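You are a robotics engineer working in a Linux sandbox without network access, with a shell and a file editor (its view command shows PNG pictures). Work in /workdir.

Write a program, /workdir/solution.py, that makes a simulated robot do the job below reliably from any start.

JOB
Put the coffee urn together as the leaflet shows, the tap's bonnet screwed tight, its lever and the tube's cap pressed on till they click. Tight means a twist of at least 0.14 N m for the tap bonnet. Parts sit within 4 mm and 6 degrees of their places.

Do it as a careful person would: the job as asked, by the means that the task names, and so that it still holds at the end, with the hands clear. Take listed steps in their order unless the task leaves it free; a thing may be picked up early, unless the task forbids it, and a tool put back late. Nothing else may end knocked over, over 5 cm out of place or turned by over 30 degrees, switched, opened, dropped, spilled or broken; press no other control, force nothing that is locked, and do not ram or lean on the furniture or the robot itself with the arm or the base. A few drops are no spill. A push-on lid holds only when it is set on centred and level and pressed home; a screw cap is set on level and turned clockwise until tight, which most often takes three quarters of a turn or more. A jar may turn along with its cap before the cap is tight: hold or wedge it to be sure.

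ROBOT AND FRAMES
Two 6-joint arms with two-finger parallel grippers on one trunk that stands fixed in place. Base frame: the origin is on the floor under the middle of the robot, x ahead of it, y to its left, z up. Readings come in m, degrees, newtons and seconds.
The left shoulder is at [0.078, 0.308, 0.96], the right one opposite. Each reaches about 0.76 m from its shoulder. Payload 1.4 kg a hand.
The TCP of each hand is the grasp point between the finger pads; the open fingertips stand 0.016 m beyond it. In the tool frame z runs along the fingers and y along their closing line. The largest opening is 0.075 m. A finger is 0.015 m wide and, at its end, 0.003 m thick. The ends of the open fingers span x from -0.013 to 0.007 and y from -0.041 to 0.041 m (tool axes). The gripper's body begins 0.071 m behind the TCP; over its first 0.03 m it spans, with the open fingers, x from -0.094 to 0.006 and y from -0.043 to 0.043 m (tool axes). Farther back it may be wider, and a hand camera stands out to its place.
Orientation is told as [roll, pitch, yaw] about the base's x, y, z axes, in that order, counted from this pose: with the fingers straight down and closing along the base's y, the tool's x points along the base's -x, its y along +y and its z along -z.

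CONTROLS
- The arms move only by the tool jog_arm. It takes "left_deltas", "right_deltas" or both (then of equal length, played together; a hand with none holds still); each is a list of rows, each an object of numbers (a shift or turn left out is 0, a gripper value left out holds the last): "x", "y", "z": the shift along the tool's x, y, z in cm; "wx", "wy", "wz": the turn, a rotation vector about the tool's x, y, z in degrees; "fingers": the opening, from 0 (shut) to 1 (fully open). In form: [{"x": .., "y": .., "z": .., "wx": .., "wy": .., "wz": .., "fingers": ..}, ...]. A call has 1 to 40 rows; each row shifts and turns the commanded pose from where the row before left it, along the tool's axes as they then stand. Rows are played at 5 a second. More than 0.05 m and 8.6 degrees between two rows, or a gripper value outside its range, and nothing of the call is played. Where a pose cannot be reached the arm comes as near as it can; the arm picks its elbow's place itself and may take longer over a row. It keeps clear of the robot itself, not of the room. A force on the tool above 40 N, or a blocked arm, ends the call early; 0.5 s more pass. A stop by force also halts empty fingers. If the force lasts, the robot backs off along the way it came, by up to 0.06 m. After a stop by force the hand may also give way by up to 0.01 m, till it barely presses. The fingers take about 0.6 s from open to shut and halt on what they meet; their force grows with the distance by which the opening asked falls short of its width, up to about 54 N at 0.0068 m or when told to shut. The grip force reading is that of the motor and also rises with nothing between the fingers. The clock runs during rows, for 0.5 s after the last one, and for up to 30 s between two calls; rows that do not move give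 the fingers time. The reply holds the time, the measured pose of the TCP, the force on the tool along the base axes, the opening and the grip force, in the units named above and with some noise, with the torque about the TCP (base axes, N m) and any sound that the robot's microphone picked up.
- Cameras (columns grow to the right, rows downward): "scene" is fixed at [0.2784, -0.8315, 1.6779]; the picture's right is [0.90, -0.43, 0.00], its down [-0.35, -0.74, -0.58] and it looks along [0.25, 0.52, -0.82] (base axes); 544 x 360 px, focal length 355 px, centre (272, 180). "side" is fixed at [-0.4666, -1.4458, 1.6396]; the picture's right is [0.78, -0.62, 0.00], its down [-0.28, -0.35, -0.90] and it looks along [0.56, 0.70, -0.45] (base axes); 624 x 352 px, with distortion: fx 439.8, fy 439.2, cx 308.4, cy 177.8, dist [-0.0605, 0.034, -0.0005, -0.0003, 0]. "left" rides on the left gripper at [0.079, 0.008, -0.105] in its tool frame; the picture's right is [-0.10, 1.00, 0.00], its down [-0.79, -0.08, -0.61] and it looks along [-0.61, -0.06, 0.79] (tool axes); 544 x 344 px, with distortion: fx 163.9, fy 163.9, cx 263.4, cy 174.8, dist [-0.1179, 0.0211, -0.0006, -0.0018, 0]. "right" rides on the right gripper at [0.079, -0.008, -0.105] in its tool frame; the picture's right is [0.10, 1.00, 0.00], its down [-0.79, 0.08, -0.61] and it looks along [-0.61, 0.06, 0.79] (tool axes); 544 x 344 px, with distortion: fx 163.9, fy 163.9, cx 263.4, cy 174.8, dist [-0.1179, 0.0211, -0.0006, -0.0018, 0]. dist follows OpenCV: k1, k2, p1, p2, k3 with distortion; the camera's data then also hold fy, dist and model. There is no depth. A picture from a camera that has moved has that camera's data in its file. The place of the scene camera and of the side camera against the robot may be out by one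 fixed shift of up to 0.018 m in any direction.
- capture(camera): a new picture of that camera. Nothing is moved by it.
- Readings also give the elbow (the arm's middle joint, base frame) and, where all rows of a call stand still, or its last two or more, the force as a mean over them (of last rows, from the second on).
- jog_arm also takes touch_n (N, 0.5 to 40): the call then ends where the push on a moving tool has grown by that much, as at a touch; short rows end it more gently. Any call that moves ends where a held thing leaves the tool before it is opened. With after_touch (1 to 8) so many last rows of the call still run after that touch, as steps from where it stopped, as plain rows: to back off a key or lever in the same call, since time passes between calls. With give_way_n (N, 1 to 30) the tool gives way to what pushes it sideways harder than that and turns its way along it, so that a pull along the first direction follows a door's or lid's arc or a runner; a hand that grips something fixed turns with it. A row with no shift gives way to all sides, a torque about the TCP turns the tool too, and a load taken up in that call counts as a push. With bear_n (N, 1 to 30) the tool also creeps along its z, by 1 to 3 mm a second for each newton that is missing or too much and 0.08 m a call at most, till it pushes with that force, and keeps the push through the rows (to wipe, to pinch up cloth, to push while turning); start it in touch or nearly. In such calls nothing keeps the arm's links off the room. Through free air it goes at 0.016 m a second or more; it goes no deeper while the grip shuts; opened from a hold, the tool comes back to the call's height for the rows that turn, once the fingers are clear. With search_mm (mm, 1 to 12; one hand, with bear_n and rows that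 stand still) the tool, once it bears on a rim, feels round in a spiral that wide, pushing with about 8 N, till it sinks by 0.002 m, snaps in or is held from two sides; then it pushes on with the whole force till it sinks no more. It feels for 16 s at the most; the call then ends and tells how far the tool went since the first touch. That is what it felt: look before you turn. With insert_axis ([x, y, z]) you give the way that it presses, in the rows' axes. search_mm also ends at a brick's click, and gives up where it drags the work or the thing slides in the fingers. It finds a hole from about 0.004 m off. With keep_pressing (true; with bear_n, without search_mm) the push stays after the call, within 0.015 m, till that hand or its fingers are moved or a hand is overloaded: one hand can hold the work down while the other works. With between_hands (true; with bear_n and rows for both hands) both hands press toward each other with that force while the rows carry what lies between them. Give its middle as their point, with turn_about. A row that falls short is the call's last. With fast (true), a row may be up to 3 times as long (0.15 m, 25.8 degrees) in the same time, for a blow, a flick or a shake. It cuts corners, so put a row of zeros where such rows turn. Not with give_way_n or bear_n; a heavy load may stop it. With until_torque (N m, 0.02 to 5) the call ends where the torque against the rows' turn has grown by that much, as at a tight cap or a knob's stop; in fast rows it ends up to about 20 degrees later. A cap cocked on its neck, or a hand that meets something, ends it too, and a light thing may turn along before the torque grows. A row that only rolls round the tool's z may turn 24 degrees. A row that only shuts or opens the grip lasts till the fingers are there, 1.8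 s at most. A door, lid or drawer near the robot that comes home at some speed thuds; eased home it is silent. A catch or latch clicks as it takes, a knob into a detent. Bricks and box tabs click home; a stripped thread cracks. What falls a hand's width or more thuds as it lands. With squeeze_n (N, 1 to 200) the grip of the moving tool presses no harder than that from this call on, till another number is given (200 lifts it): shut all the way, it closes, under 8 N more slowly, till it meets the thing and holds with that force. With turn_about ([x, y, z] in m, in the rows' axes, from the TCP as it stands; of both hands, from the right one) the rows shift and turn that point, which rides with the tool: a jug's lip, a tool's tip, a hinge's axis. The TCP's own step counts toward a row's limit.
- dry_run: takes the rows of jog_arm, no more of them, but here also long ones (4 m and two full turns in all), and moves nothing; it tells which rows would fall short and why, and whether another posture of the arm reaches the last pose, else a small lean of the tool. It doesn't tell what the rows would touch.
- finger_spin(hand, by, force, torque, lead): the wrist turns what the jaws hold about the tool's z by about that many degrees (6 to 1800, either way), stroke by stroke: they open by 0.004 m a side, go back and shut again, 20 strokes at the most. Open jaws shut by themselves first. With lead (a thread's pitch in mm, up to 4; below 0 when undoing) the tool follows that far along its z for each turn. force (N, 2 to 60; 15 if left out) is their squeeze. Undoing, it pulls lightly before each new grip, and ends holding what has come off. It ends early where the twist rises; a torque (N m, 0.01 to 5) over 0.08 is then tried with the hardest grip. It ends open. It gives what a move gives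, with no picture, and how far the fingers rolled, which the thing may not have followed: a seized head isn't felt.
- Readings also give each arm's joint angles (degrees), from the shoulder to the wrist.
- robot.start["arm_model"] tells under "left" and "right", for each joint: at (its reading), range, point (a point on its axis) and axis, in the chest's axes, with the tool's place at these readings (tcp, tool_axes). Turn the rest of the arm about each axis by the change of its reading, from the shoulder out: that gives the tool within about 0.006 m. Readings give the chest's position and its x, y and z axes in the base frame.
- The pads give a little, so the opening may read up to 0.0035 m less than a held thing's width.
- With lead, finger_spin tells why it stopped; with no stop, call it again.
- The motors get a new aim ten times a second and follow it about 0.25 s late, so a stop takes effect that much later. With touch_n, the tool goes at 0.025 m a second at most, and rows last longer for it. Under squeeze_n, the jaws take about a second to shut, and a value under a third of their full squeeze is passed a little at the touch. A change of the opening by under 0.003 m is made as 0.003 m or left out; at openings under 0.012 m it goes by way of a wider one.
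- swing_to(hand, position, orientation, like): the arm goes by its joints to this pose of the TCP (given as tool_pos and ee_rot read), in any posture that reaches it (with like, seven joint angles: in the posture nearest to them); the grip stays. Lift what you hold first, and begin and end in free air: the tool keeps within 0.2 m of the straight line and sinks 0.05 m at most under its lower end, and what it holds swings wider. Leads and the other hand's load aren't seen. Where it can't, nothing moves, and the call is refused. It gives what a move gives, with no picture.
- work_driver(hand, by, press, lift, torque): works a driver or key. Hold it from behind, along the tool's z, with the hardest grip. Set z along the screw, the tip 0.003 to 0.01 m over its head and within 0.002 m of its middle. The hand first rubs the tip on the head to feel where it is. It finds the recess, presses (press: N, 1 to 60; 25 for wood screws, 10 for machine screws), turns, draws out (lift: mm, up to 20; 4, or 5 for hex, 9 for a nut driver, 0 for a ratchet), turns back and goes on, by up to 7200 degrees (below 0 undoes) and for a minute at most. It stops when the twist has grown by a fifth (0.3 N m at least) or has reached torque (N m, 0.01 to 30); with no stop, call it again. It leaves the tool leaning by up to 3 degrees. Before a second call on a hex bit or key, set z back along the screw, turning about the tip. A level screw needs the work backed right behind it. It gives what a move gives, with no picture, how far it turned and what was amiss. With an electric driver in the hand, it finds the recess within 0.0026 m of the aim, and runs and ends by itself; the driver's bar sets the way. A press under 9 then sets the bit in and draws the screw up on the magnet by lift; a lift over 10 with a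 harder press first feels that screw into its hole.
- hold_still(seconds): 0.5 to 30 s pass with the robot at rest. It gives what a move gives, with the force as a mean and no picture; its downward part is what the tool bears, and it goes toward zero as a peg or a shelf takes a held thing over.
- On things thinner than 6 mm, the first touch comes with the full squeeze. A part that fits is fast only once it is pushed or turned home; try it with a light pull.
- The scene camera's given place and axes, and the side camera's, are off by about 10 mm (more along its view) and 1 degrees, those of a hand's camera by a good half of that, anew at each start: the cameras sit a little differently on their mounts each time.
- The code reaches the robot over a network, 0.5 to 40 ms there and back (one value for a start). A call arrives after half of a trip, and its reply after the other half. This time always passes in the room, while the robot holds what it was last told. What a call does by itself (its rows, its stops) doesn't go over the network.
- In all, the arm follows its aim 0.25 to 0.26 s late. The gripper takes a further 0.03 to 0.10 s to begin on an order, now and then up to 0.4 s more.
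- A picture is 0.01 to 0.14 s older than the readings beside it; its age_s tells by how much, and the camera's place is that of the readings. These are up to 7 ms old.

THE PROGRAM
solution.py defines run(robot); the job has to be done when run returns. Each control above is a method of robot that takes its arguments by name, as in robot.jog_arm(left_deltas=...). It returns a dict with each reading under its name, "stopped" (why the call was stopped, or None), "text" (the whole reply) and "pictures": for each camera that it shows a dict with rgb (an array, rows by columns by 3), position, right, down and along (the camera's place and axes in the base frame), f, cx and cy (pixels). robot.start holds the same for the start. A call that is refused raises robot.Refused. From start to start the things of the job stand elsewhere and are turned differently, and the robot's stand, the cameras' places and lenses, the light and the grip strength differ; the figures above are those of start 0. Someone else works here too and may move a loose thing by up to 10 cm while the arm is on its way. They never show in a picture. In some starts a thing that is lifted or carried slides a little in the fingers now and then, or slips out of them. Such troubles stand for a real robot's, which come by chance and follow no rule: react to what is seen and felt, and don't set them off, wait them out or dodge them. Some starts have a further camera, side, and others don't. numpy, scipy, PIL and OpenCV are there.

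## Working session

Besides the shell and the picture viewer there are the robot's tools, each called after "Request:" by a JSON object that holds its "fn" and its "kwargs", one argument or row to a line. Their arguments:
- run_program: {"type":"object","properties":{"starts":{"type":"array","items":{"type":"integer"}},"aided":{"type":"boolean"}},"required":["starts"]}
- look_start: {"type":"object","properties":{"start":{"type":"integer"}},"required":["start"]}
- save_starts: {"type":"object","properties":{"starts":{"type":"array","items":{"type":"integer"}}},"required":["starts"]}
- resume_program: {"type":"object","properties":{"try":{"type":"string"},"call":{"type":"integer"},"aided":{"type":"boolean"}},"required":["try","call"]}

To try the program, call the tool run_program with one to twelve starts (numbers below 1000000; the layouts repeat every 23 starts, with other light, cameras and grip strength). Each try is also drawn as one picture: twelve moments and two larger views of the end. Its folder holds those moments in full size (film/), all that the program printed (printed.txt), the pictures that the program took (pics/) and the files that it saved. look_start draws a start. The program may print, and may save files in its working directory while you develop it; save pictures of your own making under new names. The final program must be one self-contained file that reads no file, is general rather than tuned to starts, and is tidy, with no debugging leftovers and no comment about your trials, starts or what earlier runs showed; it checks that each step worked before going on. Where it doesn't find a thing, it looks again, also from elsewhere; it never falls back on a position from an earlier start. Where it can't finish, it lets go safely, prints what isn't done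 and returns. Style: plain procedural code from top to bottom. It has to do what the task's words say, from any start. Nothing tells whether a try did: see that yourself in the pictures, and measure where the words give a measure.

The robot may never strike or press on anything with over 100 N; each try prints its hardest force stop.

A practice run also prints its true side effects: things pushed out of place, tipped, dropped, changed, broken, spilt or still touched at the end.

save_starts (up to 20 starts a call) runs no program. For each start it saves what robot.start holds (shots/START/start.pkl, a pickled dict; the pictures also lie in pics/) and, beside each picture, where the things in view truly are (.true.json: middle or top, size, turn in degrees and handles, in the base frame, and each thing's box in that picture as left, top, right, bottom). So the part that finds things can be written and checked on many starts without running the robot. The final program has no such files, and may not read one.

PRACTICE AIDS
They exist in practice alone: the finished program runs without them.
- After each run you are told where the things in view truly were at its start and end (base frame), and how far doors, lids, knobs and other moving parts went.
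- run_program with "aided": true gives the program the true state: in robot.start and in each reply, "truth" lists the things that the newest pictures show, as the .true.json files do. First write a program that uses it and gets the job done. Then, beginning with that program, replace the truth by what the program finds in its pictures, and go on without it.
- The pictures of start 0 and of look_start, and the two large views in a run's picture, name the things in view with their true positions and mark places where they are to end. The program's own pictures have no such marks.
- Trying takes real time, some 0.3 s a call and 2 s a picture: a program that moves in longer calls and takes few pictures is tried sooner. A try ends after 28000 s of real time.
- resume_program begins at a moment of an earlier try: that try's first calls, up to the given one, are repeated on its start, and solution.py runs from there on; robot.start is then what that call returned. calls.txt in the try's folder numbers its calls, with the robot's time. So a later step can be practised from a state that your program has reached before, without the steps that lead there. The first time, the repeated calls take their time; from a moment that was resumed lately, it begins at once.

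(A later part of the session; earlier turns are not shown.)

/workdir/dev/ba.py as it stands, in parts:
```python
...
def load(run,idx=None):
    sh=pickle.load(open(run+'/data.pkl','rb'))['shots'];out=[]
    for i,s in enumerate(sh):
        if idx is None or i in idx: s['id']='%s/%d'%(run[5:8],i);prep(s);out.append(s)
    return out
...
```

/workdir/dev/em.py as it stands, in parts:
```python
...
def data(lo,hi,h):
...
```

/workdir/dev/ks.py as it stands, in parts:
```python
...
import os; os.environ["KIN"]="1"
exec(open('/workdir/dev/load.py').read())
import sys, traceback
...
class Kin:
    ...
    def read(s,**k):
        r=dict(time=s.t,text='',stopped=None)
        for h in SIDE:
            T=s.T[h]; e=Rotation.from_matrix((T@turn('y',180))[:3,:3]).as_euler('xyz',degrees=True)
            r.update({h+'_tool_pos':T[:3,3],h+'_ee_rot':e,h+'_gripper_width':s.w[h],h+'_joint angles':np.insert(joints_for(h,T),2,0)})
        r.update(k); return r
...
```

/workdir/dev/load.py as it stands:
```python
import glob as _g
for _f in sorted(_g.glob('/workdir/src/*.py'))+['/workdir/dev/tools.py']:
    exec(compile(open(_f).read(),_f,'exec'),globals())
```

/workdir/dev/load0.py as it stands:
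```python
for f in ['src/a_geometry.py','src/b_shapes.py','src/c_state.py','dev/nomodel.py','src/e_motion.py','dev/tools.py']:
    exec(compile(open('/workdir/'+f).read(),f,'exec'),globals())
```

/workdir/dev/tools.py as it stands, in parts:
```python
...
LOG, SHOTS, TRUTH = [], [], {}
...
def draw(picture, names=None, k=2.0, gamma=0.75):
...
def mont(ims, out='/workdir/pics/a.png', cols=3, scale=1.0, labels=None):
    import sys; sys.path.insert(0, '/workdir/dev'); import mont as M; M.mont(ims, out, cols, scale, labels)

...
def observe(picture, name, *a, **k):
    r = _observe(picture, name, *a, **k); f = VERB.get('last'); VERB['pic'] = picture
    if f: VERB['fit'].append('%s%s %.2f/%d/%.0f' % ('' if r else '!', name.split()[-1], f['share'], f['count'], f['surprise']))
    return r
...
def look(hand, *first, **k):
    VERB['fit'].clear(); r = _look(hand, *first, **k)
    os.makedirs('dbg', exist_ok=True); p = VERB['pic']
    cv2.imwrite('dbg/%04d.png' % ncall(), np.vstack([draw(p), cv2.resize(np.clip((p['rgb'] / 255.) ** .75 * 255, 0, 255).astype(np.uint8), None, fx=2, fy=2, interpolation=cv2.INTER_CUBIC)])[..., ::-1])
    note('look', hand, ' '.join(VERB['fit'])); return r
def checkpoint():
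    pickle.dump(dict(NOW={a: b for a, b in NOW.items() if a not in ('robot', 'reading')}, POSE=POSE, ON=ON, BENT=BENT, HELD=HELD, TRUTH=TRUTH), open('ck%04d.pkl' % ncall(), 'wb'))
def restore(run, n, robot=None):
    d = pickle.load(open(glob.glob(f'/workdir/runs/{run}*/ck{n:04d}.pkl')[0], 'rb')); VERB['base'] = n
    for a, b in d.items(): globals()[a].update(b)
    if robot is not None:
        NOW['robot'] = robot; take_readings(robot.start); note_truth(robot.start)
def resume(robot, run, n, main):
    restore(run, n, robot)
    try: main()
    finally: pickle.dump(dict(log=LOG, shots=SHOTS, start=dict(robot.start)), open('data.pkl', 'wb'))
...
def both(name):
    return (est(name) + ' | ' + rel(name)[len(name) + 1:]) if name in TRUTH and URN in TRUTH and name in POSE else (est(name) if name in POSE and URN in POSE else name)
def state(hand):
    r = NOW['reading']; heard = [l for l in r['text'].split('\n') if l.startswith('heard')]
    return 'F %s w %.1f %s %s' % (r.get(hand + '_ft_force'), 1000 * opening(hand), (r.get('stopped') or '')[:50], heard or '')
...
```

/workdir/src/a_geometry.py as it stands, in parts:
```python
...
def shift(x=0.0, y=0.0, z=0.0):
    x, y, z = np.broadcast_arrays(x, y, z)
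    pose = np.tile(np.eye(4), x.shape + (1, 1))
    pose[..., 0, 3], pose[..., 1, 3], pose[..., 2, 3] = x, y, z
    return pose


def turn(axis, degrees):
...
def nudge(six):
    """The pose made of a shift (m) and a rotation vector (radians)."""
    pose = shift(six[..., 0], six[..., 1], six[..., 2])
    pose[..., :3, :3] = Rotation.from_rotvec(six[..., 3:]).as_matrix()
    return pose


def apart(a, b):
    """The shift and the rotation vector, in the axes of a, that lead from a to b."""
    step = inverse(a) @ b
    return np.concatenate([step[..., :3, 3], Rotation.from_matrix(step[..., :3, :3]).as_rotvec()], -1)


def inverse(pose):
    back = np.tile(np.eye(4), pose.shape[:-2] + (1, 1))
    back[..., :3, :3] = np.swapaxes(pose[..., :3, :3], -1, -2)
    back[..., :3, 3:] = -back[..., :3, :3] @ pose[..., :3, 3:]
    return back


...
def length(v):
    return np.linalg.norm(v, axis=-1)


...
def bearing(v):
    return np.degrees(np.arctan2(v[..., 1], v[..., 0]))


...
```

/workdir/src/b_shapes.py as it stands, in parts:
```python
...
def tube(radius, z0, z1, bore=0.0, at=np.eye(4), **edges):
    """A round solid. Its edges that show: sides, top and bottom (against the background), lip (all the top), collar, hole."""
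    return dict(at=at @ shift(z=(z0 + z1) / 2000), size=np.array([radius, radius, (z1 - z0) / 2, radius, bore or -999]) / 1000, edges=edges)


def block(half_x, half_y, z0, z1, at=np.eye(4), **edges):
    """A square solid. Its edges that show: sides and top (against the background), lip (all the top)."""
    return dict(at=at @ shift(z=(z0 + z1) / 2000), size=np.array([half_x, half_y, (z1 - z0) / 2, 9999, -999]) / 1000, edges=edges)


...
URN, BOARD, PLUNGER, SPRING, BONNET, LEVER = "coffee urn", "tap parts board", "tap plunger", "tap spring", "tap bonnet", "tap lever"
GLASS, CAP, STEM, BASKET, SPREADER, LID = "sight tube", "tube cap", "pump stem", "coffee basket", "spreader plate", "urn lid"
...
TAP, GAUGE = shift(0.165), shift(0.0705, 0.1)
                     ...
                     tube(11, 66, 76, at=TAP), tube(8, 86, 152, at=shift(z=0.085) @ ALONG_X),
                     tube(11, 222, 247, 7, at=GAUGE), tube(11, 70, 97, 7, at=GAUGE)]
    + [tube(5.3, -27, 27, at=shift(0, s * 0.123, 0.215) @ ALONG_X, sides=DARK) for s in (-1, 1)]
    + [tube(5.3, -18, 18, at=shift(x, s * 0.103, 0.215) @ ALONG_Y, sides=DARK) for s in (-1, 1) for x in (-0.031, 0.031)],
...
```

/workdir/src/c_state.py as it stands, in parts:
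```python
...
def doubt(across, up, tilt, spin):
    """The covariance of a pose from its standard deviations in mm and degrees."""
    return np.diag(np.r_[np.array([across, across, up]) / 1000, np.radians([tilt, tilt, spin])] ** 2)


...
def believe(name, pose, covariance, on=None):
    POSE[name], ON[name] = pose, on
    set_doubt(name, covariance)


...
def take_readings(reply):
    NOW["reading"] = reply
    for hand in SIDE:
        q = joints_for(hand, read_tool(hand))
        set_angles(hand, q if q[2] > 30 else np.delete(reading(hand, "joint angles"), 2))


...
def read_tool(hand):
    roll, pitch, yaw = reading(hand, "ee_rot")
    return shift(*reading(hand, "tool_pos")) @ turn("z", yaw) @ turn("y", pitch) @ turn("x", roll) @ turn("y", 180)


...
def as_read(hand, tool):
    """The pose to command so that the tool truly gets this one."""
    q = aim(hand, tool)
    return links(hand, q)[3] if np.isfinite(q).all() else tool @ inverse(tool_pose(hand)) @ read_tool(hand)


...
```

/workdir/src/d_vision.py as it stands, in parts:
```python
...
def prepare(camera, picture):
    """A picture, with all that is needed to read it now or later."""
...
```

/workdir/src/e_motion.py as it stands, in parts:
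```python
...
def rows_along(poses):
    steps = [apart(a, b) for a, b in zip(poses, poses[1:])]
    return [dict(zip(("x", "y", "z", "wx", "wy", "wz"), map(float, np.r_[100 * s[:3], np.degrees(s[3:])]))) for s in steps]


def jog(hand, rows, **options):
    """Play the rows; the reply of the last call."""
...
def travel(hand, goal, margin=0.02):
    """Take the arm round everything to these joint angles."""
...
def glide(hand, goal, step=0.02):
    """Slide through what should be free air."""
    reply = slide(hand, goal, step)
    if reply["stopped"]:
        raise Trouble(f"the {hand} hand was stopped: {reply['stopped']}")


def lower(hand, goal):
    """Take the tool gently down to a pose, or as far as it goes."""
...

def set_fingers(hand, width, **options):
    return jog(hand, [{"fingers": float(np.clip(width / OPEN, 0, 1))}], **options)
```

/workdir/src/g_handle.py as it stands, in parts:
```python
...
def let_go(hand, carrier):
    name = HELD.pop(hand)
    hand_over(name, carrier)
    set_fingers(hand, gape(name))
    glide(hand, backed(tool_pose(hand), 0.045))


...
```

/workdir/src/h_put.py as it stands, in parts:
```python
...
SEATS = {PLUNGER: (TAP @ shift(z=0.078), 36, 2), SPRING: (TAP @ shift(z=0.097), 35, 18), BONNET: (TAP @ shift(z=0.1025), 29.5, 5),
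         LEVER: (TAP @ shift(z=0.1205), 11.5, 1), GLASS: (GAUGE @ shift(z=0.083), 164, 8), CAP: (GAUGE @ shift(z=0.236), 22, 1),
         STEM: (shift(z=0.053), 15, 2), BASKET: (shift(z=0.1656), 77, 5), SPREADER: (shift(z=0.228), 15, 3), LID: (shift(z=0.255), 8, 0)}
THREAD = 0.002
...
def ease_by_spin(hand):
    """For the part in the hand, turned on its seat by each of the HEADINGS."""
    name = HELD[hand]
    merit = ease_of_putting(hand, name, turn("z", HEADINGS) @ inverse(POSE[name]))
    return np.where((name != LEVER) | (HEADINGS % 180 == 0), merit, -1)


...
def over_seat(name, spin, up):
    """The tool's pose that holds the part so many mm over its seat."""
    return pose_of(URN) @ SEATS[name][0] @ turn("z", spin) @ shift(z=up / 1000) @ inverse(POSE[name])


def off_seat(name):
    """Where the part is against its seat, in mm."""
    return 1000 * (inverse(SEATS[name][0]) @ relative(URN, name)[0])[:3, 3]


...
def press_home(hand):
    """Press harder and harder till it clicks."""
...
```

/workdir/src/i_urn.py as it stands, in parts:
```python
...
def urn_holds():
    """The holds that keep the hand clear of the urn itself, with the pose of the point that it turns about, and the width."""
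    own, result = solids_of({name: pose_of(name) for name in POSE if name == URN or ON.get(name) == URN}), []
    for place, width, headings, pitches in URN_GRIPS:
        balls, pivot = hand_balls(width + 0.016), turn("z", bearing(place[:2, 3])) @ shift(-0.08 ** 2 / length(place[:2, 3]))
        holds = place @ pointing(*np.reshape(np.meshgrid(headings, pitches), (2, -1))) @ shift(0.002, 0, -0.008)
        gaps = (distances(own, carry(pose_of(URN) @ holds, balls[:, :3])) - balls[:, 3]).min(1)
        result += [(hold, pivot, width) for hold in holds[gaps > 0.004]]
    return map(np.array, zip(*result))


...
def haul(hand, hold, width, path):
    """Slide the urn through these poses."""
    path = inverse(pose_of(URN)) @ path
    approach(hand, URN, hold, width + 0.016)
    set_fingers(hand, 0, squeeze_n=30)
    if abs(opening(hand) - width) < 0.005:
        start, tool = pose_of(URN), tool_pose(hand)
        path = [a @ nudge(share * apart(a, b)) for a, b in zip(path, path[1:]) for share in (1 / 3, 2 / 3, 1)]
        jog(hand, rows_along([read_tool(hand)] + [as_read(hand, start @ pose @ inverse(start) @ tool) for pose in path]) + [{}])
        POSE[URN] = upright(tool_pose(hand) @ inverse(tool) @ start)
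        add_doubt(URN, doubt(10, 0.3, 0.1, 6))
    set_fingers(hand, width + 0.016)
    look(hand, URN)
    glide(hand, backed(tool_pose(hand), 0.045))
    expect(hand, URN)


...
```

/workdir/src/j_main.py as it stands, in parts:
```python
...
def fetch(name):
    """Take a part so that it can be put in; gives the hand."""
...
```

```bash
cd /workdir; cat runs/024*/notes.txt | cut -c1-230
```

```text
20 32s look left urn 0.78/201/4 cap 1.00/17/0 stem 0.72/67/1 basket 0.59/66/0 plate 0.93/75/2 lid 0.97/69/1
22 34s look left urn 0.82/223/2 cap 1.00/38/1 stem 0.82/72/0 !basket 0.42/72/0 plate 0.92/78/0 lid 0.93/72/0
28 44s look left urn 0.85/250/15 board 1.00/26/2 tube 0.92/77/1 bonnet 1.00/9/0 cap 1.00/41/2 stem 0.80/69/0 !basket 0.44/54/0 plate 0.87/91/0 lid 0.79/68/1
30 46s look left urn 0.82/243/1 board 1.00/29/0 !lever 0.44/16/1 tube 0.94/77/0 bonnet 0.92/12/0 cap 1.00/36/0 stem 0.79/67/0 !basket 0.37/65/0 plate 0.92/86/0 lid 0.94/70/1
30 46s HAULED left 0.0306 planned [0.5089 0.0385] -172 urn est [0.5714 0.0575] -175 true [0.5716 0.0574] -174 tilt 0
34 58s look right urn 0.82/129/2 board 0.98/64/3 plunger 0.84/25/0 spring 0.93/14/1 lever 0.58/26/0 tube 0.96/67/0 bonnet 0.93/15/1 cap 1.00/26/4 stem 0.71/72/1 basket 0.84/67/0 plate 1.00/79/1 lid 0.97/62/1
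36 61s look right urn 0.82/133/1 board 1.00/71/0 plunger 0.78/27/1 spring 0.86/14/0 lever 0.57/30/1 tube 0.97/77/0 bonnet 1.00/12/0 cap 1.00/36/1 stem 0.73/66/0 basket 0.58/73/0 plate 0.97/75/0 lid 0.96/56/0
42 71s look right urn 0.79/76/1 board 1.00/69/4 plunger 0.60/25/2 spring 0.71/14/0 lever 0.69/26/0 tube 0.99/71/1 bonnet 1.00/15/0 cap 1.00/36/1 stem 0.79/63/1 !basket 0.41/71/0 plate 0.99/94/0 lid 1.00/26/0
44 72s look right urn 0.78/93/0 board 1.00/66/0 plunger 0.80/25/0 spring 0.64/14/0 lever 0.73/26/0 tube 0.97/69/0 bonnet 0.80/10/0 cap 1.00/31/0 stem 0.81/72/0 !basket 0.54/68/0 plate 0.99/88/0 lid 1.00/28/0
44 72s HAULED right 0.0306 planned [0.5006 0.046 ] -171 urn est [0.534  0.0513] -171 true [0.5313 0.0515] -171 tilt 0
47 79s look right urn 0.80/185/2 board 1.00/63/2 plunger 0.81/26/0 spring 0.71/14/0 lever 0.81/26/0 tube 1.00/61/0 bonnet 1.00/8/0 cap 1.00/29/0 stem 0.86/72/0 !basket 0.48/64/0 plate 0.93/56/0 lid 0.97/66/1
49 81s look right urn 0.87/168/3 board 1.00/68/0 plunger 0.80/25/0 spring 0.79/14/0 lever 0.77/26/0 tube 1.00/71/0 bonnet 1.00/8/0 cap 1.00/37/0 stem 0.76/75/1 !basket 0.33/70/0 plate 1.00/63/0 lid 0.95/65/0
55 91s look right urn 0.83/178/0 board 0.97/63/1 plunger 0.76/25/3 spring 0.71/14/0 lever 0.88/26/0 tube 0.99/67/1 bonnet 1.00/10/1 cap 0.85/41/0 stem 0.72/71/1 !basket 0.35/66/0 plate 1.00/72/1 lid 0.90/48/0
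57 93s look right urn 0.83/165/1 board 0.98/61/0 plunger 0.80/25/0 spring 0.79/14/0 lever 1.00/26/0 tube 1.00/63/0 cap 1.00/35/0 stem 0.84/75/1 !basket 0.33/66/0 plate 0.94/78/0 lid 0.89/53/1
57 93s HAULED right 0.0306 planned [0.4975 0.0416] -167 urn est [0.5057 0.0441] -166 true [0.5046 0.0441] -166 tilt 0
60 101s look right stem 0.82/108/0 basket 0.98/64/1
62 103s look right stem 0.82/136/5 basket 1.00/84/1
67 108s look right stem 0.91/142/0 basket 1.00/78/1
67 108s TAKEN right pitch 45 pump stem est in urn [ 10.7 436.3  29.9] tilt 0.4 | true in urn [  8.3 436.1] z [ 29. 220.] tilt 1 yaw 131 F [0.0, 0.1, -1.1] w 9.0  
69 115s look right !stem 0.53/17/0 urn 0.60/185/7 board 1.00/67/3 !lever 0.13/23/0 tube 0.95/65/0 bonnet 0.87/15/0
71 116s look right stem 0.56/9/1 urn 0.60/176/3 board 1.00/71/0 !lever 0.14/21/0 tube 0.97/67/0 bonnet 0.80/15/0
73 118s look right urn 0.57/171/2 board 1.00/73/1 !lever 0.14/22/0 tube 0.93/67/0 bonnet 0.86/14/0
75 120s lowered left 1.5 pump stem est in urn [ 0.6 -1.1 59.5] tilt 0.2 | true in urn [-0.8 -1.7] z [ 58. 249.] tilt 1 yaw 175 F [1.1, 1.3, 0.6] w 9.0  
76 120s look right !urn 0.46/168/1 board 1.00/77/0 !lever 0.09/23/0 tube 0.88/69/0 bonnet 0.83/18/0 basket 1.00/16/0
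78 123s lowered left 2.9 pump stem est in urn [-1.5 -0.7 50.9] tilt 0.4 | true in urn [-1.8 -1.5] z [ 50. 241.] tilt 1 yaw 175 F [-2.3, -1.8, -1.2] w 9.0 stopped in row 2 (right hand): the force on the to 
79 123s look right !urn 0.45/112/6 board 1.00/77/2 !lever 0.14/21/0 tube 0.86/71/0 bonnet 0.81/16/0 basket 1.00/17/0
81 126s LET GO pump stem est in urn [-1.9 -0.9 51.2] tilt 0.5 | true in urn [-0.6 -0.8] z [ 50. 240.] tilt 0 yaw 175
82 126s look right urn 0.65/181/1 !stem 0.38/13/0 board 1.00/70/0 !lever 0.20/20/0 tube 1.00/65/0 bonnet 1.00/20/0 basket 0.93/14/1
```

```bash
cd /workdir; cat > dev/lg.py <<'E'
# python3 dev/lg.py RUN a:b [hand]
import pickle,sys,glob,numpy as np
np.set_printoptions(precision=4,suppress=True,linewidth=200)
run=glob.glob('/workdir/runs/'+sys.argv[1]+'*')[0]; d=pickle.load(open(run+'/data.pkl','rb')); a,b=map(int,sys.argv[2].split(':'))
base=len(open(run+'/calls.txt').read().strip().split('\n'))-len(d['log'])
for n,c,k,r in d['log']:
    if a<=n+base<b and c!='capture':
        h='left' if 'left_deltas' in k else 'right'; rows=k.get(h+'_deltas',[]); tot=np.array([[x.get(q,0) for q in ('x','y','z','wx','wy','wz')] for x in rows]).sum(0) if rows else 0
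        print(n+base,h[0],len(rows),np.round(tot,1),{x:y for x,y in k.items() if 'deltas' not in x and x!='insert_axis'},[x['fingers'] for x in rows if 'fingers' in x][:1],'p',np.array(r[h+'_tool_pos']),'F',r[h+'_ft_force'],'w',r[h+'_gripper_width'],r[h+'_gripper_force'],(r['stopped'] or '')[:90],[l for l in r['text'].split('\n') if l.startswith('heard')] or '')
E
python3 dev/lg.py 024 23:31;python3 dev/lg.py 024 38:43; python3 dev/lg.py 024 51:56; cat dev/dbg.py
```

```text
23 l 3 [ 1.3 -0.   2.9  0.3  0.3  0.2] {} [] p [0.4668 0.0728 0.8507] F [-1.1, 0.8, 0.4] w 0.0469 0.0  
24 l 2 [ 0.4  0.   0.7 -0.1 -0.3  0.2] {} [] p [0.4699 0.0723 0.8453] F [-0.6, -0.1, 0.8] w 0.0469 0.0  
25 l 1 [0 0 0 0 0 0] {'squeeze_n': 30} [0.0] p [0.4698 0.072  0.8449] F [0.5, 0.5, 1.1] w 0.0308 27.8  
26 l 25 [  7.6  -9.1  -9.1 -11.4   0.2 -10.3] {} [] p [0.3564 0.0285 0.8435] F [0.2, 0.6, 0.9] w 0.006 0.0 stopped in row 20 (left hand): the held thing left the tool; the commanded pose is now the 
27 l 1 [0 0 0 0 0 0] {} [0.6213333333333334] p [0.3563 0.0285 0.8435] F [0.2, -0.4, 0.3] w 0.046 0.1  
29 l 4 [-1.9 -0.  -4.   0.   0.1 -0. ] {} [] p [0.3382 0.0327 0.8812] F [0.3, -0.4, -1.4] w 0.046 0.1  
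38 r 2 [-0.   0.1  0.9 -0.1  0.1 -0.2] {} [] p [0.4059 0.0376 0.8465] F [-0.6, -0.3, -0.2] w 0.0467 0.0  
39 r 1 [0 0 0 0 0 0] {'squeeze_n': 30} [0.0] p [0.4053 0.038  0.8454] F [-3.2, -2.9, 0.0] w 0.032 28.8  
40 r 25 [ 6.9 -0.6 -2.2 -1.  -0.2 -2.9] {} [] p [0.3608 0.0219 0.8456] F [10.2, 1.4, 0.0] w 0.032 28.7  
41 r 1 [0 0 0 0 0 0] {} [0.6213333333333334] p [0.3393 0.0171 0.8424] F [2.0, 0.9, -1.4] w 0.0469 0.0  
51 r 2 [ 0.4  0.   0.8  0.1  0.2 -0.1] {} [] p [0.3662 0.0201 0.8406] F [-0.8, -1.3, 0.4] w 0.0469 0.1  
52 r 1 [0 0 0 0 0 0] {'squeeze_n': 30} [0.0] p [0.3663 0.0202 0.8401] F [-1.6, -1.7, 0.4] w 0.032 27.9  
53 r 25 [ 2.6 -1.3 -2.8 -2.9 -0.3 -2.5] {} [] p [ 0.3387 -0.      0.8408] F [9.1, 2.5, -0.1] w 0.0317 27.9  
54 r 1 [0 0 0 0 0 0] {} [0.6213333333333334] p [0.3344 0.0005 0.8384] F [0.5, 1.5, -0.9] w 0.0467 0.1  
# python3 dev/dbg.py RUN calls [x0,y0,x1,y1 in 1x px] [cols] [scale] [raw: 0 overlay,1 raw,2 both]
import sys,glob,cv2,numpy as np
sys.path.insert(0,'/workdir/dev');from mont import mont
run=glob.glob('/workdir/runs/'+sys.argv[1]+'*')[0];F=sorted(glob.glob(run+'/dbg/*.png'));N=[int(f[-8:-4]) for f in F]
want=set(eval('np.r_[%s]'%sys.argv[2]).tolist());c=eval(sys.argv[3]) if len(sys.argv)>3 else (170,60,370,220)
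cols=int(sys.argv[4]) if len(sys.argv)>4 else 4;sc=float(sys.argv[5]) if len(sys.argv)>5 else 1;raw=int(sys.argv[6]) if len(sys.argv)>6 else 0
ims=[];L=[]
for f,n in zip(F,N):
    if n in want:
        im=cv2.imread(f)[...,::-1];h=im.shape[0]//2
        for k in ([0,1] if raw==2 else [raw]): ims.append(im[k*h:(k+1)*h][2*c[1]:2*c[3],2*c[0]:2*c[2]]);L.append(n)
mont(ims,'/workdir/pics/a.png',cols,sc,L)
```

```bash
cd /workdir; python3 dev/dbg.py 024 "49,69,76,82" "(0,0,544,344)" 2 0.9 0
```

```text
(no output)
```

View /workdir/pics/a.png

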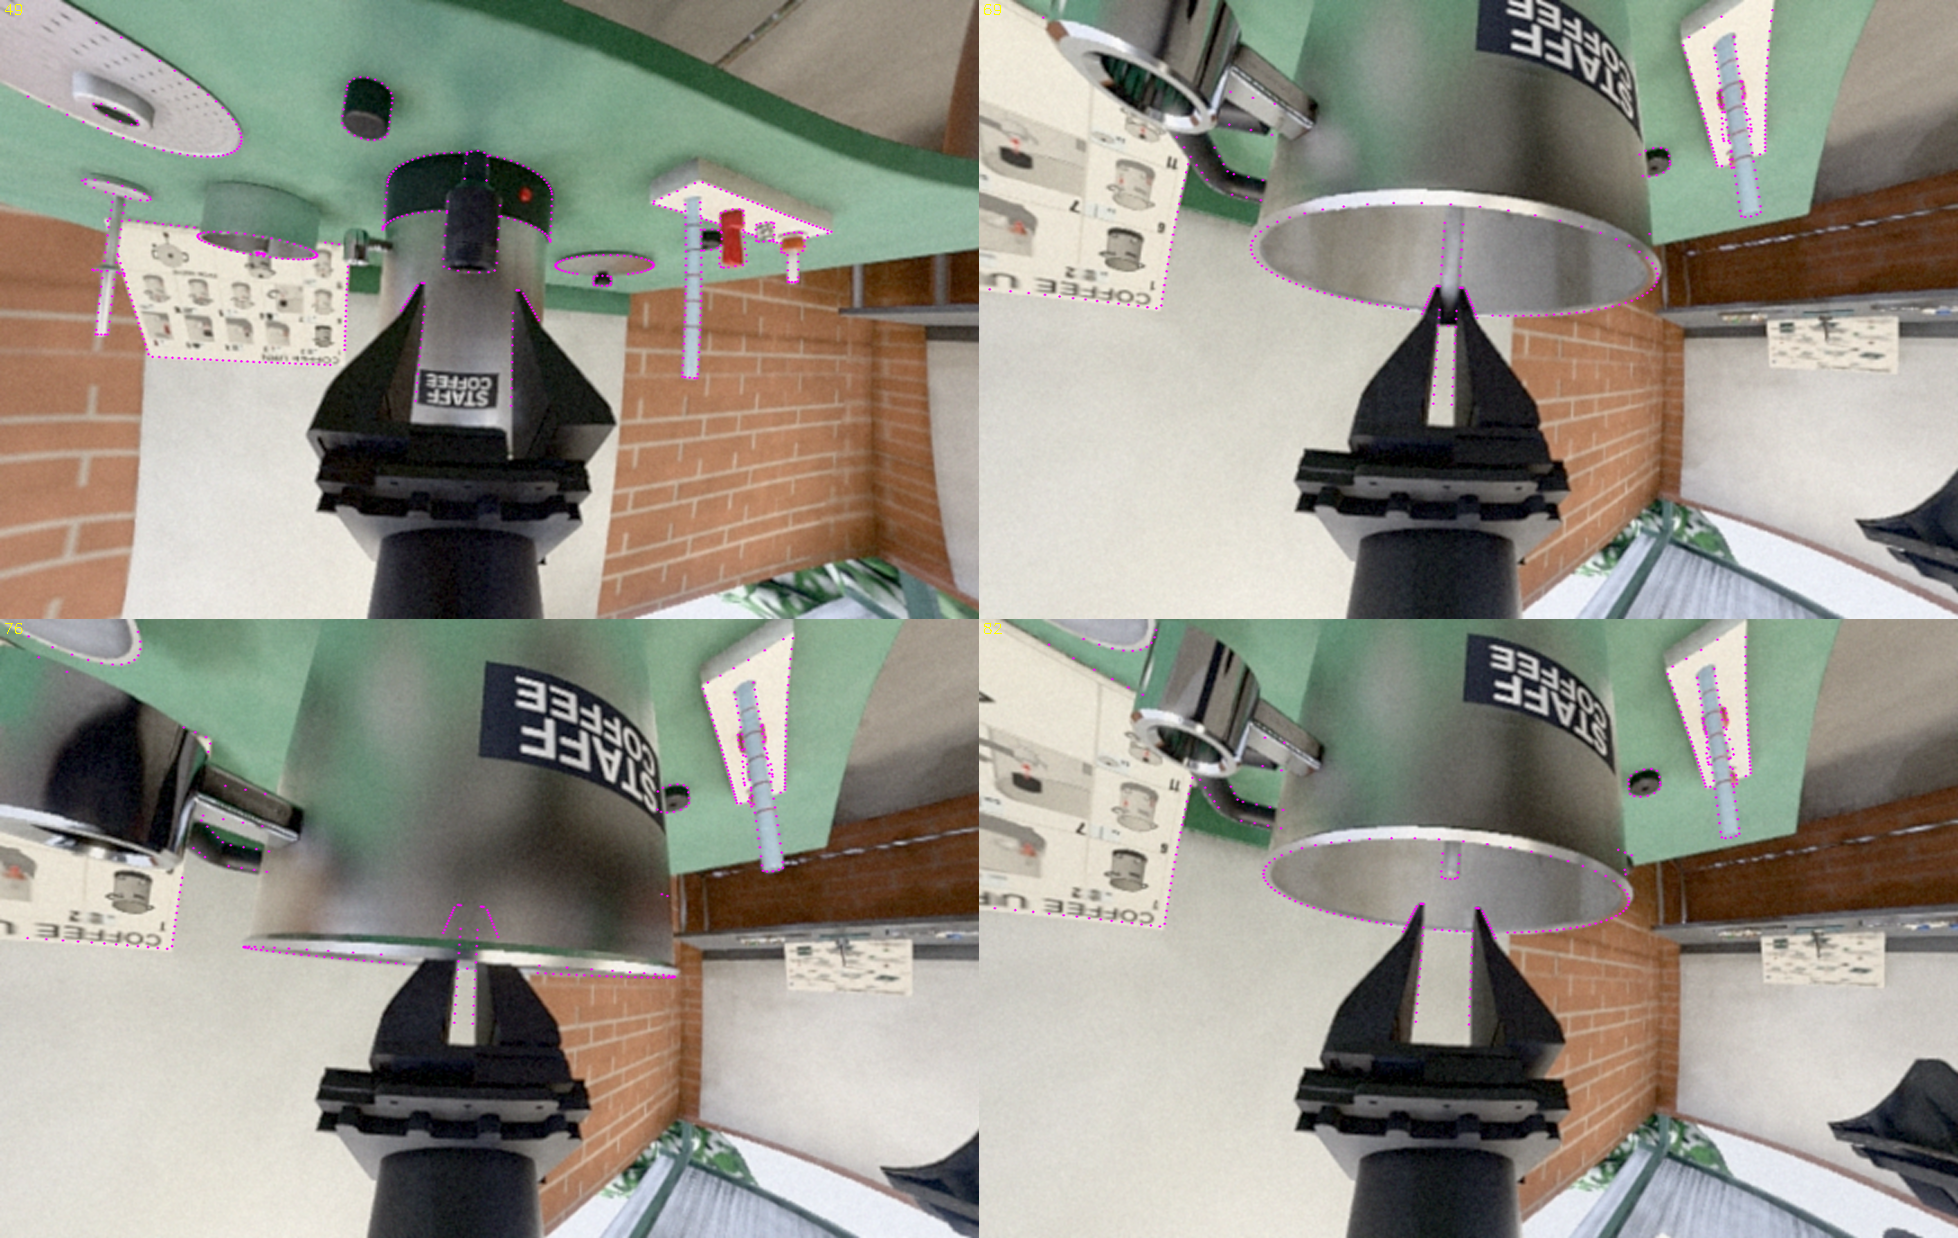

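```bash
cd /workdir; ls runs/024*/ | grep ck; cat >> dev/tools.py <<'E'
def replay(run, ck, n):
    "offline: the filter of a checkpoint, with the picture of call n"
    d = pickle.load(open(glob.glob(f'/workdir/runs/{run}*/data.pkl')[0], 'rb')); restore(run, ck)
    base = len(open(glob.glob(f'/workdir/runs/{run}*/calls.txt')[0]).read().strip().split('\n')) - len(d['log'])
    s = [s for s in d['shots'] if s['n'] + base == n][0]; take_readings(s['read']); TRUTH.update(s['truth'])
    return prepare(s['cam'], s)
E
cat > dev/t6.py <<'E'
exec(open('/workdir/dev/load.py').read())
ims=[]
U0=list(SHAPES[URN])
G=turn('z',bearing(GAUGE[:2,3]))
for ck,n in ((70,69),(70,71),(82,82),(57,57)):
    SHAPES[URN]=U0; p=replay('024',ck,n); observe(p,URN)
    SHAPES[URN]=U0[:7]+U0[9:]+[tube(13,222,247,7,at=GAUGE,lip=ANY,hole=ANY,sides=ANY,bottom=ANY),tube(13,70,97,7,at=GAUGE,lip=ANY,sides=ANY,bottom=ANY),block(12,4,230,238,at=G@shift(0.099),lip=ANY,sides=ANY),block(12,4,78,86,at=G@shift(0.099),lip=ANY,sides=ANY)]
    im=draw(p,[URN],3); ims.append(im[:600,:800] if n>60 else im[100:700,300:1100])
mont(ims,cols=2)
E
python3 dev/t6.py
```

```text
ck0057.pkl
ck0067.pkl
ck0074.pkl
ck0082.pklTraceback (most recent call last):
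  File "/workdir/dev/t6.py", line 6, in <module>
    SHAPES[URN]=U0; p=replay('024',ck,n); observe(p,URN)
                      ~~~~~~^^^^^^^^^^^^
  File "/workdir/dev/tools.py", line 140, in replay
    d = pickle.load(open(glob.glob(f'/workdir/runs/{run}*/data.pkl')[0], 'rb')); restore(run, ck)
                                                                                 ~~~~~~~^^^^^^^^^
  File "/workdir/dev/tools.py", line 99, in restore
    d = pickle.load(open(glob.glob(f'/workdir/runs/{run}*/ck{n:04d}.pkl')[0], 'rb')); VERB['base'] = n
                         ~~~~~~~~~~~~~~~~~~~~~~~~~~~~~~~~~~~~~~~~~~~~~~~~^^^
IndexError: list index out of range
```

```bash
cd /workdir; sed -i 's/((70,69),(70,71),(82,82),(57,57))/((74,69),(74,71),(82,82),(57,57))/' dev/t6.py; python3 dev/t6.py
```

```text
(no output)
```

View /workdir/pics/a.png

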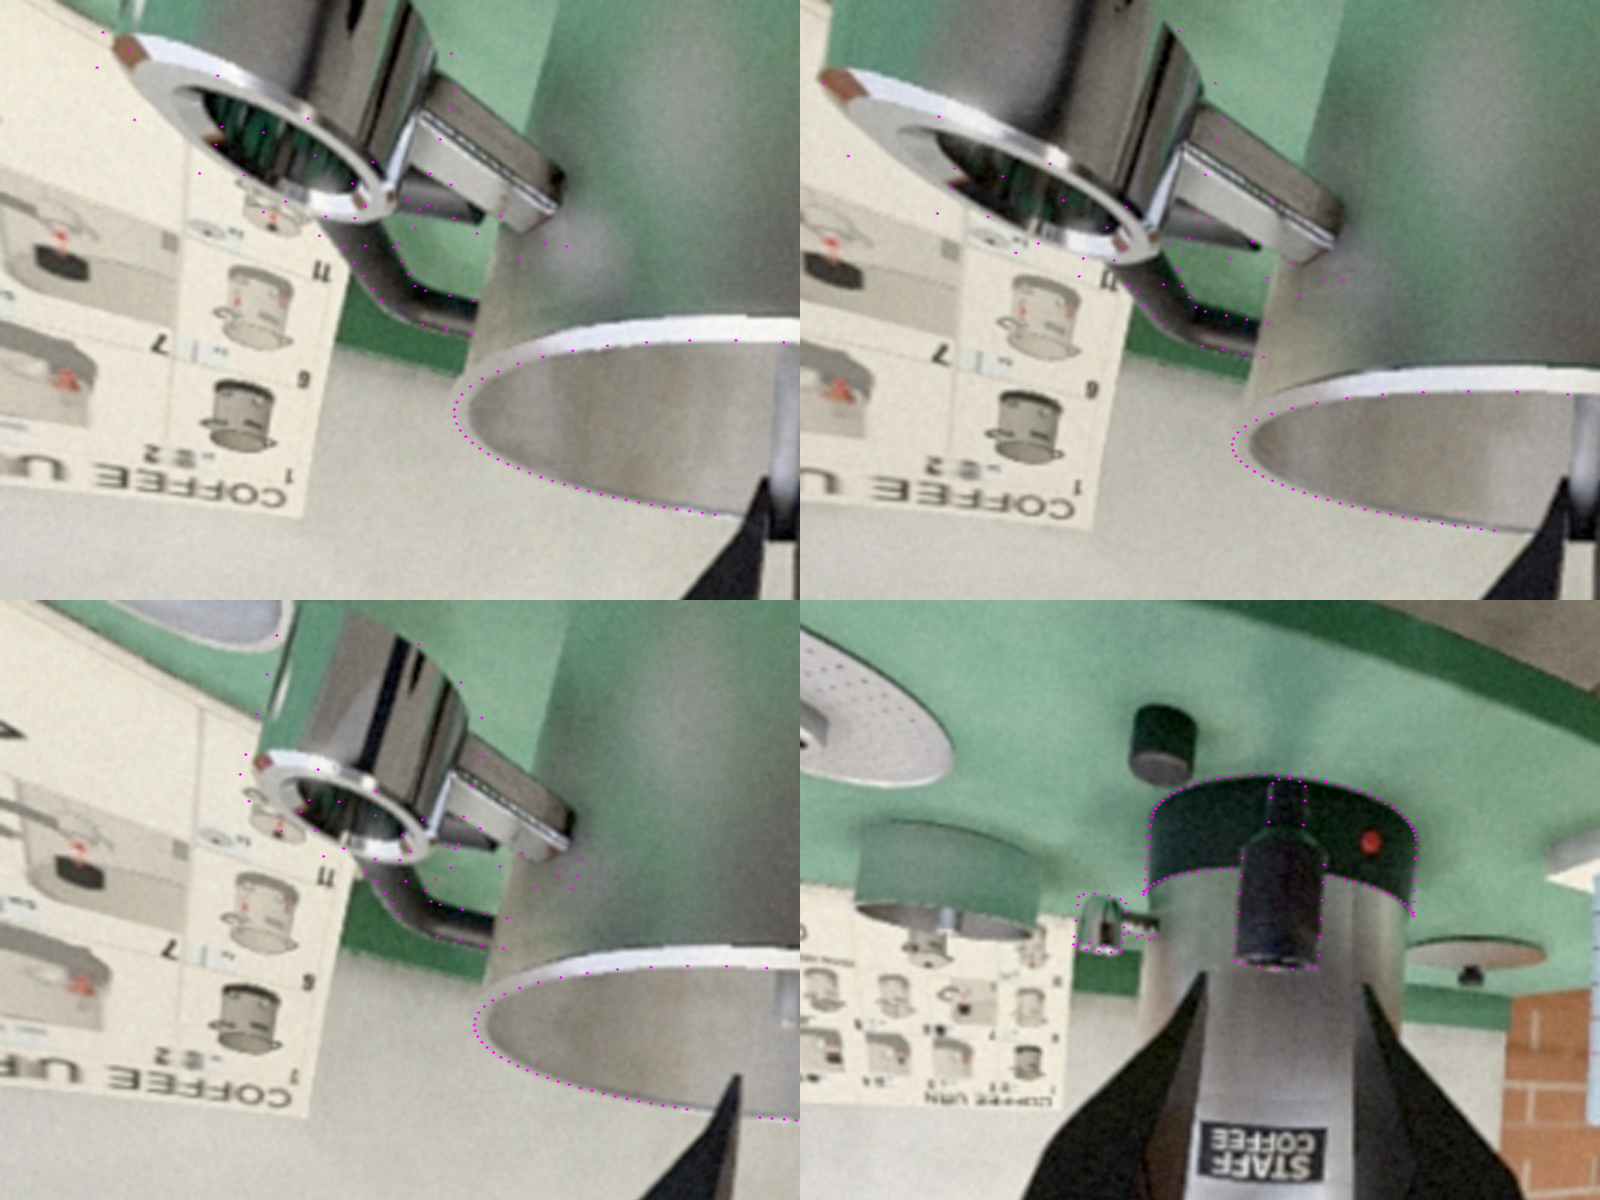

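```bash
cd /workdir; python3 - <<'E'
p='src/b_shapes.py'; s=open(p).read()
s=s.replace('''                     tube(11, 222, 247, 7, at=GAUGE), tube(11, 70, 97, 7, at=GAUGE)]
''','''                     tube(11.7, 221, 246, 7, at=GAUGE), tube(11.7, 70, 97, 7, at=GAUGE)]
    + [block(12, 4, z, z + 9, at=turn("z", bearing(GAUGE[:2, 3])) @ shift(0.099)) for z in (76, 226)]
''')
open(p,'w').write(s)
p='src/e_motion.py'; s=open(p).read()
s=s.replace('''    steps = [apart(a, b) for a, b in zip(poses, poses[1:])]
    return [''','''    steps = []
    for a, b in zip(poses, poses[1:]):
        way = apart(a, b)
        count = int(max(length(way[:3]) / 0.048, np.degrees(length(way[3:])) / 8.4)) + 1
        steps += [apart(a @ nudge(way * k / count), a @ nudge(way * (k + 1) / count)) for k in range(count)]
    return [''')
s=s.replace('''def set_fingers(''','''def tow(hand, tools):
    """Take the tool through these poses against a steady load. Make up for how far it trails, and ease off at the end."""
    ordered = read_tool(hand)
    for part in np.array_split(tools, 3) + [tools[-1:]]:
        poses = [read_tool(hand)] + [as_read(hand, tool) for tool in part]
        ordered = ordered @ inverse(poses[0]) @ poses[-1]
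        if jog(hand, rows_along(poses) + [{}])["stopped"]:
            return
    jog(hand, rows_along([ordered, read_tool(hand)]) + [{}])


def set_fingers(''')
open(p,'w').write(s)
p='src/i_urn.py'; s=open(p).read()
s=s.replace("@ shift(0.002, 0, -0.008)","@ shift(0.002, 0, -0.004)").replace("squeeze_n=30","squeeze_n=50")
s=s.replace("        jog(hand, rows_along([read_tool(hand)] + [as_read(hand, start @ pose @ inverse(start) @ tool) for pose in path]) + [{}])\n","        tow(hand, start @ np.array(path) @ inverse(start) @ tool)\n")
open(p,'w').write(s)
p='src/h_put.py'; s=open(p).read()
s=s.replace("STEM: (shift(z=0.053), 15, 2), BASKET: (shift(z=0.1656), 77, 5), SPREADER: (shift(z=0.228), 15, 3)","STEM: (shift(z=0.05), 15, 2), BASKET: (shift(z=0.1626), 77, 5), SPREADER: (shift(z=0.225), 15, 3)")
open(p,'w').write(s)
E
cat > solution.py <<'E'
exec(open('/workdir/dev/load.py').read())
def main():
  believe(STEM,SEATS[STEM][0],doubt(1,1,1,0),URN)
  for name,ups in ((BASKET,(60,30,10,0,-10)),(SPREADER,(5,-5,-15)),(LID,(0,-10))):
    hand=fetch(name); checkpoint(); mouth=SEATS[name][1]
    h=HEADINGS[ease_by_spin(hand).argmax()]
    travel(hand,aim(hand,over_seat(name,h,mouth+20)))
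    for up in (12,7,3): look(hand,name,URN); glide(hand,over_seat(name,h,mouth+up)); print(both(name))
    checkpoint()
    for up in ups:
        lower(hand,over_seat(name,h,up)); look(hand,name,URN); print(both(name),state(hand)[:30])
        if off_seat(name)[2]>up+3: break
    if name==LID: print(press_home(hand),both(name))
    let_go(hand,URN); look(hand,URN,name); print('final',both(name)); checkpoint()
def run(robot): resume(robot,'024',82,main)
E
```

```text
(no output)
```

Request:
{"fn": "resume_program", "kwargs": {
  "try": "024_start18",
  "call": 82,
  "aided": true
}}

```text
start 18: the program crashed; ended at 179 s after 42 calls; force stops 0; side effects: urn spreader is still touched; picture: runs/025_start18/film.png
truly, at the start (base frame, m): coffee urn middle [0.599, 0.055, 0.87], turned -97.0 degrees; tap plunger middle [0.401, 0.397, 0.789], turned -92.0 degrees; tap spring middle [0.399, 0.342, 0.77], turned -92.0 degrees; sight tube middle [0.394, 0.227, 0.831], turned -92.0 degrees; pump stem middle [0.605, -0.381, 0.835], turned 54.0 degrees; coffee basket middle [0.625, -0.209, 0.775], turned 30.0 degrees; spreader plate middle [0.429, -0.224, 0.748], turned 177.0 degrees; urn lid middle [0.709, 0.364, 0.764], turned 26.0 degrees; tap bonnet middle [0.496, 0.377, 0.749], turned -167.0 degrees; tap lever middle [0.396, 0.284, 0.788], turned -92.0 degrees; tube cap middle [0.391, -0.045, 0.752], turned -22.0 degrees; tap parts board middle [0.397, 0.312, 0.756], turned -92.0 degrees
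truly, at the end (base frame, m): coffee urn middle [0.464, 0.034, 0.87], turned -76.0 degrees; tap plunger middle [0.401, 0.397, 0.789], turned -92.0 degrees; tap spring middle [0.399, 0.342, 0.77], turned -92.0 degrees; sight tube middle [0.394, 0.227, 0.831], turned -92.0 degrees; pump stem middle [0.505, 0.043, 0.885], turned 101.0 degrees; coffee basket middle [0.504, 0.043, 0.937], turned 58.0 degrees; spreader plate middle [0.429, -0.225, 0.748], turned 177.0 degrees; urn lid middle [0.709, 0.364, 0.764], turned 26.0 degrees; tap bonnet middle [0.496, 0.377, 0.749], turned -167.0 degrees; tap lever middle [0.396, 0.284, 0.788], turned -92.0 degrees; tube cap middle [0.391, -0.045, 0.752], turned -22.0 degrees
coffee basket est in urn [  1.1   0.5 251.8] tilt 0.3 | true in urn [-0.4  0.2] z [246. 325.] tilt 3 yaw 133
coffee basket est in urn [  0.1   0.  244.5] tilt 0.3 | true in urn [-1.6 -0.5] z [238. 317.] tilt 3 yaw 133
coffee basket est in urn [ -0.2   0.5 242.5] tilt 0.3 | true in urn [-1.6 -0.5] z [236. 315.] tilt 3 yaw 133
coffee basket est in urn [ -1.4  -1.2 221.1] tilt 0.3 | true in urn [-2.8 -1.2] z [215. 293.] tilt 2 yaw 133 F [-0.4, -0.4, -1.4] w 17.5  
coffee basket est in urn [ -1.6  -1.2 191.9] tilt 0.4 | true in urn [-2.8 -1.2] z [187. 264.] tilt 2 yaw 133 F [2.0, 1.1, -1.2] w 17.5  
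coffee basket est in urn [ -1.2  -0.7 172.6] tilt 0.4 | true in urn [-2.5 -0.3] z [168. 244.] tilt 2 yaw 133 F [2.1, 0.9, -0.3] w 17.5  
coffee basket est in urn [ -0.5  -0.  163.9] tilt 0.3 | true in urn [-1.6 -0.5] z [160. 234.] tilt 1 yaw 133 F [0.1, 0.7, 1.1] w 17.5  
coffee basket est in urn [ -1.7  -0.6 164.3] tilt 0.1 | true in urn [-2.5 -0.3] z [159. 236.] tilt 2 yaw 134 F [-2.6, -2.1, -3.3] w 17.3 st
final coffee basket est in urn [ -1.5  -0.6 164.2] tilt 0.1 | true in urn [0.9 0.9] z [162. 232.] tilt 0 yaw 134
Traceback (most recent call last):
  File "solution.py", line 15, in run
    def run(robot): resume(robot,'024',82,main)
                    ~~~~~~^^^^^^^^^^^^^^^^^^^^^
  File "/workdir/dev/tools.py", line 105, in resume
    try: main()
         ~~~~^^
  File "solution.py", line 5, in main
    hand=fetch(name); checkpoint(); mouth=SEATS[name][1]
  File "/workdir/src/j_main.py", line 11, in fetch
    take(hand, name, options[hand][2])
    ~~~~^^^^^^^^^^^^^^^^^^^^^^^^^^^^^^
  File "/workdir/dev/tools.py", line 124, in g
    held = dict(HELD); r = f(*a, **k); after(held, r, *a, **k); return r
                           ~^^^^^^^^^
  File "/workdir/src/g_handle.py", line 102, in take
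    check_hold(hand)
    ~~~~~~~~~~^^^^^^
  File "/workdir/src/g_handle.py", line 95, in check_hold
    raise Missing(HELD[hand])
<run_path>.Missing: spreader plate
```

```bash
cd /workdir; cat runs/025*/notes.txt | grep -v lowered | cut -c1-150
```

```text
85 130s look right basket 0.83/100/0 urn 0.63/142/1 !lid 0.00/8/0
87 132s look right basket 0.64/101/3 urn 0.63/101/3 lid 0.79/19/0
92 136s look right basket 0.63/79/0 urn 0.58/77/7 lid 1.00/20/1
92 136s TAKEN right pitch 50 coffee basket est in urn [-46.8 273.9  27.8] tilt 1.0 | true in urn [-49.8 273.3] z [25. 99.] tilt 1 yaw 106 F [1.1, 0.5,
94 143s look right !basket 0.08/79/0 urn 0.68/119/5 board 1.00/41/0 !lever 0.19/21/0 tube 0.93/43/0 bonnet 0.78/18/0
96 144s look right !basket 0.08/76/0 urn 0.63/128/2 board 1.00/43/1 !lever 0.15/20/0 tube 0.93/45/0 bonnet 0.79/14/0
98 145s look right !basket 0.08/76/0 urn 0.58/143/2 board 1.00/43/1 !lever 0.14/21/0 tube 0.91/47/0 bonnet 0.73/15/0
101 148s look right !basket 0.09/76/2 !urn 0.55/146/2 board 1.00/50/0 !lever 0.14/22/0 tube 0.88/56/0 bonnet 0.86/14/1
104 152s look right !urn 0.54/127/1 board 1.00/62/0 !lever 0.14/22/0 tube 0.94/68/0 bonnet 0.87/15/0
107 155s look right !urn 0.50/36/2 board 1.00/67/0 !lever 0.14/22/0 tube 0.89/71/0 bonnet 0.81/16/0
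109 156s look right urn 0.63/57/0 board 1.00/73/2 !lever 0.14/22/0 tube 0.81/73/0 bonnet 0.87/15/0
112 159s look right urn 0.59/54/2 board 1.00/74/8 !lever 0.14/22/0 tube 0.86/73/0 bonnet 0.87/15/0
114 162s LET GO coffee basket est in urn [ -1.7  -0.6 164.3] tilt 0.1 | true in urn [0.9 0.9] z [162. 232.] tilt 0 yaw 134
115 162s look right urn 0.55/138/1 board 1.00/64/3 plunger 0.60/10/0 !lever 0.17/18/0 tube 0.93/67/0 bonnet 1.00/20/0
119 173s look left plate 0.96/105/3 urn 0.96/26/1
121 175s look left plate 0.98/112/3
```

```bash
cd /workdir; python3 dev/lg.py 025 120:130;  python3 dev/dbg.py 025 "87,92,94,101,115,121" "(70,0,470,250)" 3 0.8 0
```

```text
120 l 6 [ 3.  -0.1  8.3 -0.  -0.1  0.2] {} [] p [ 0.4158 -0.2079  0.8043] F [0.5, 0.1, 0.8] w 0.043 0.1  
122 l 3 [ 1.  -0.2  2.8  0.2 -0.2 -0.1] {} [] p [ 0.4195 -0.2166  0.7754] F [3.5, -4.8, -2.0] w 0.043 0.1  
123 l 2 [ 0.1 -0.1  0.7  0.  -0.  -0.1] {} [] p [ 0.4205 -0.2215  0.7709] F [-2.6, 3.3, 0.7] w 0.043 0.0  
124 l 1 [0 0 0 0 0 0] {'squeeze_n': 40} [0.0] p [ 0.4202 -0.2216  0.7698] F [2.0, -1.1, 1.4] w 0.0311 37.8  
```

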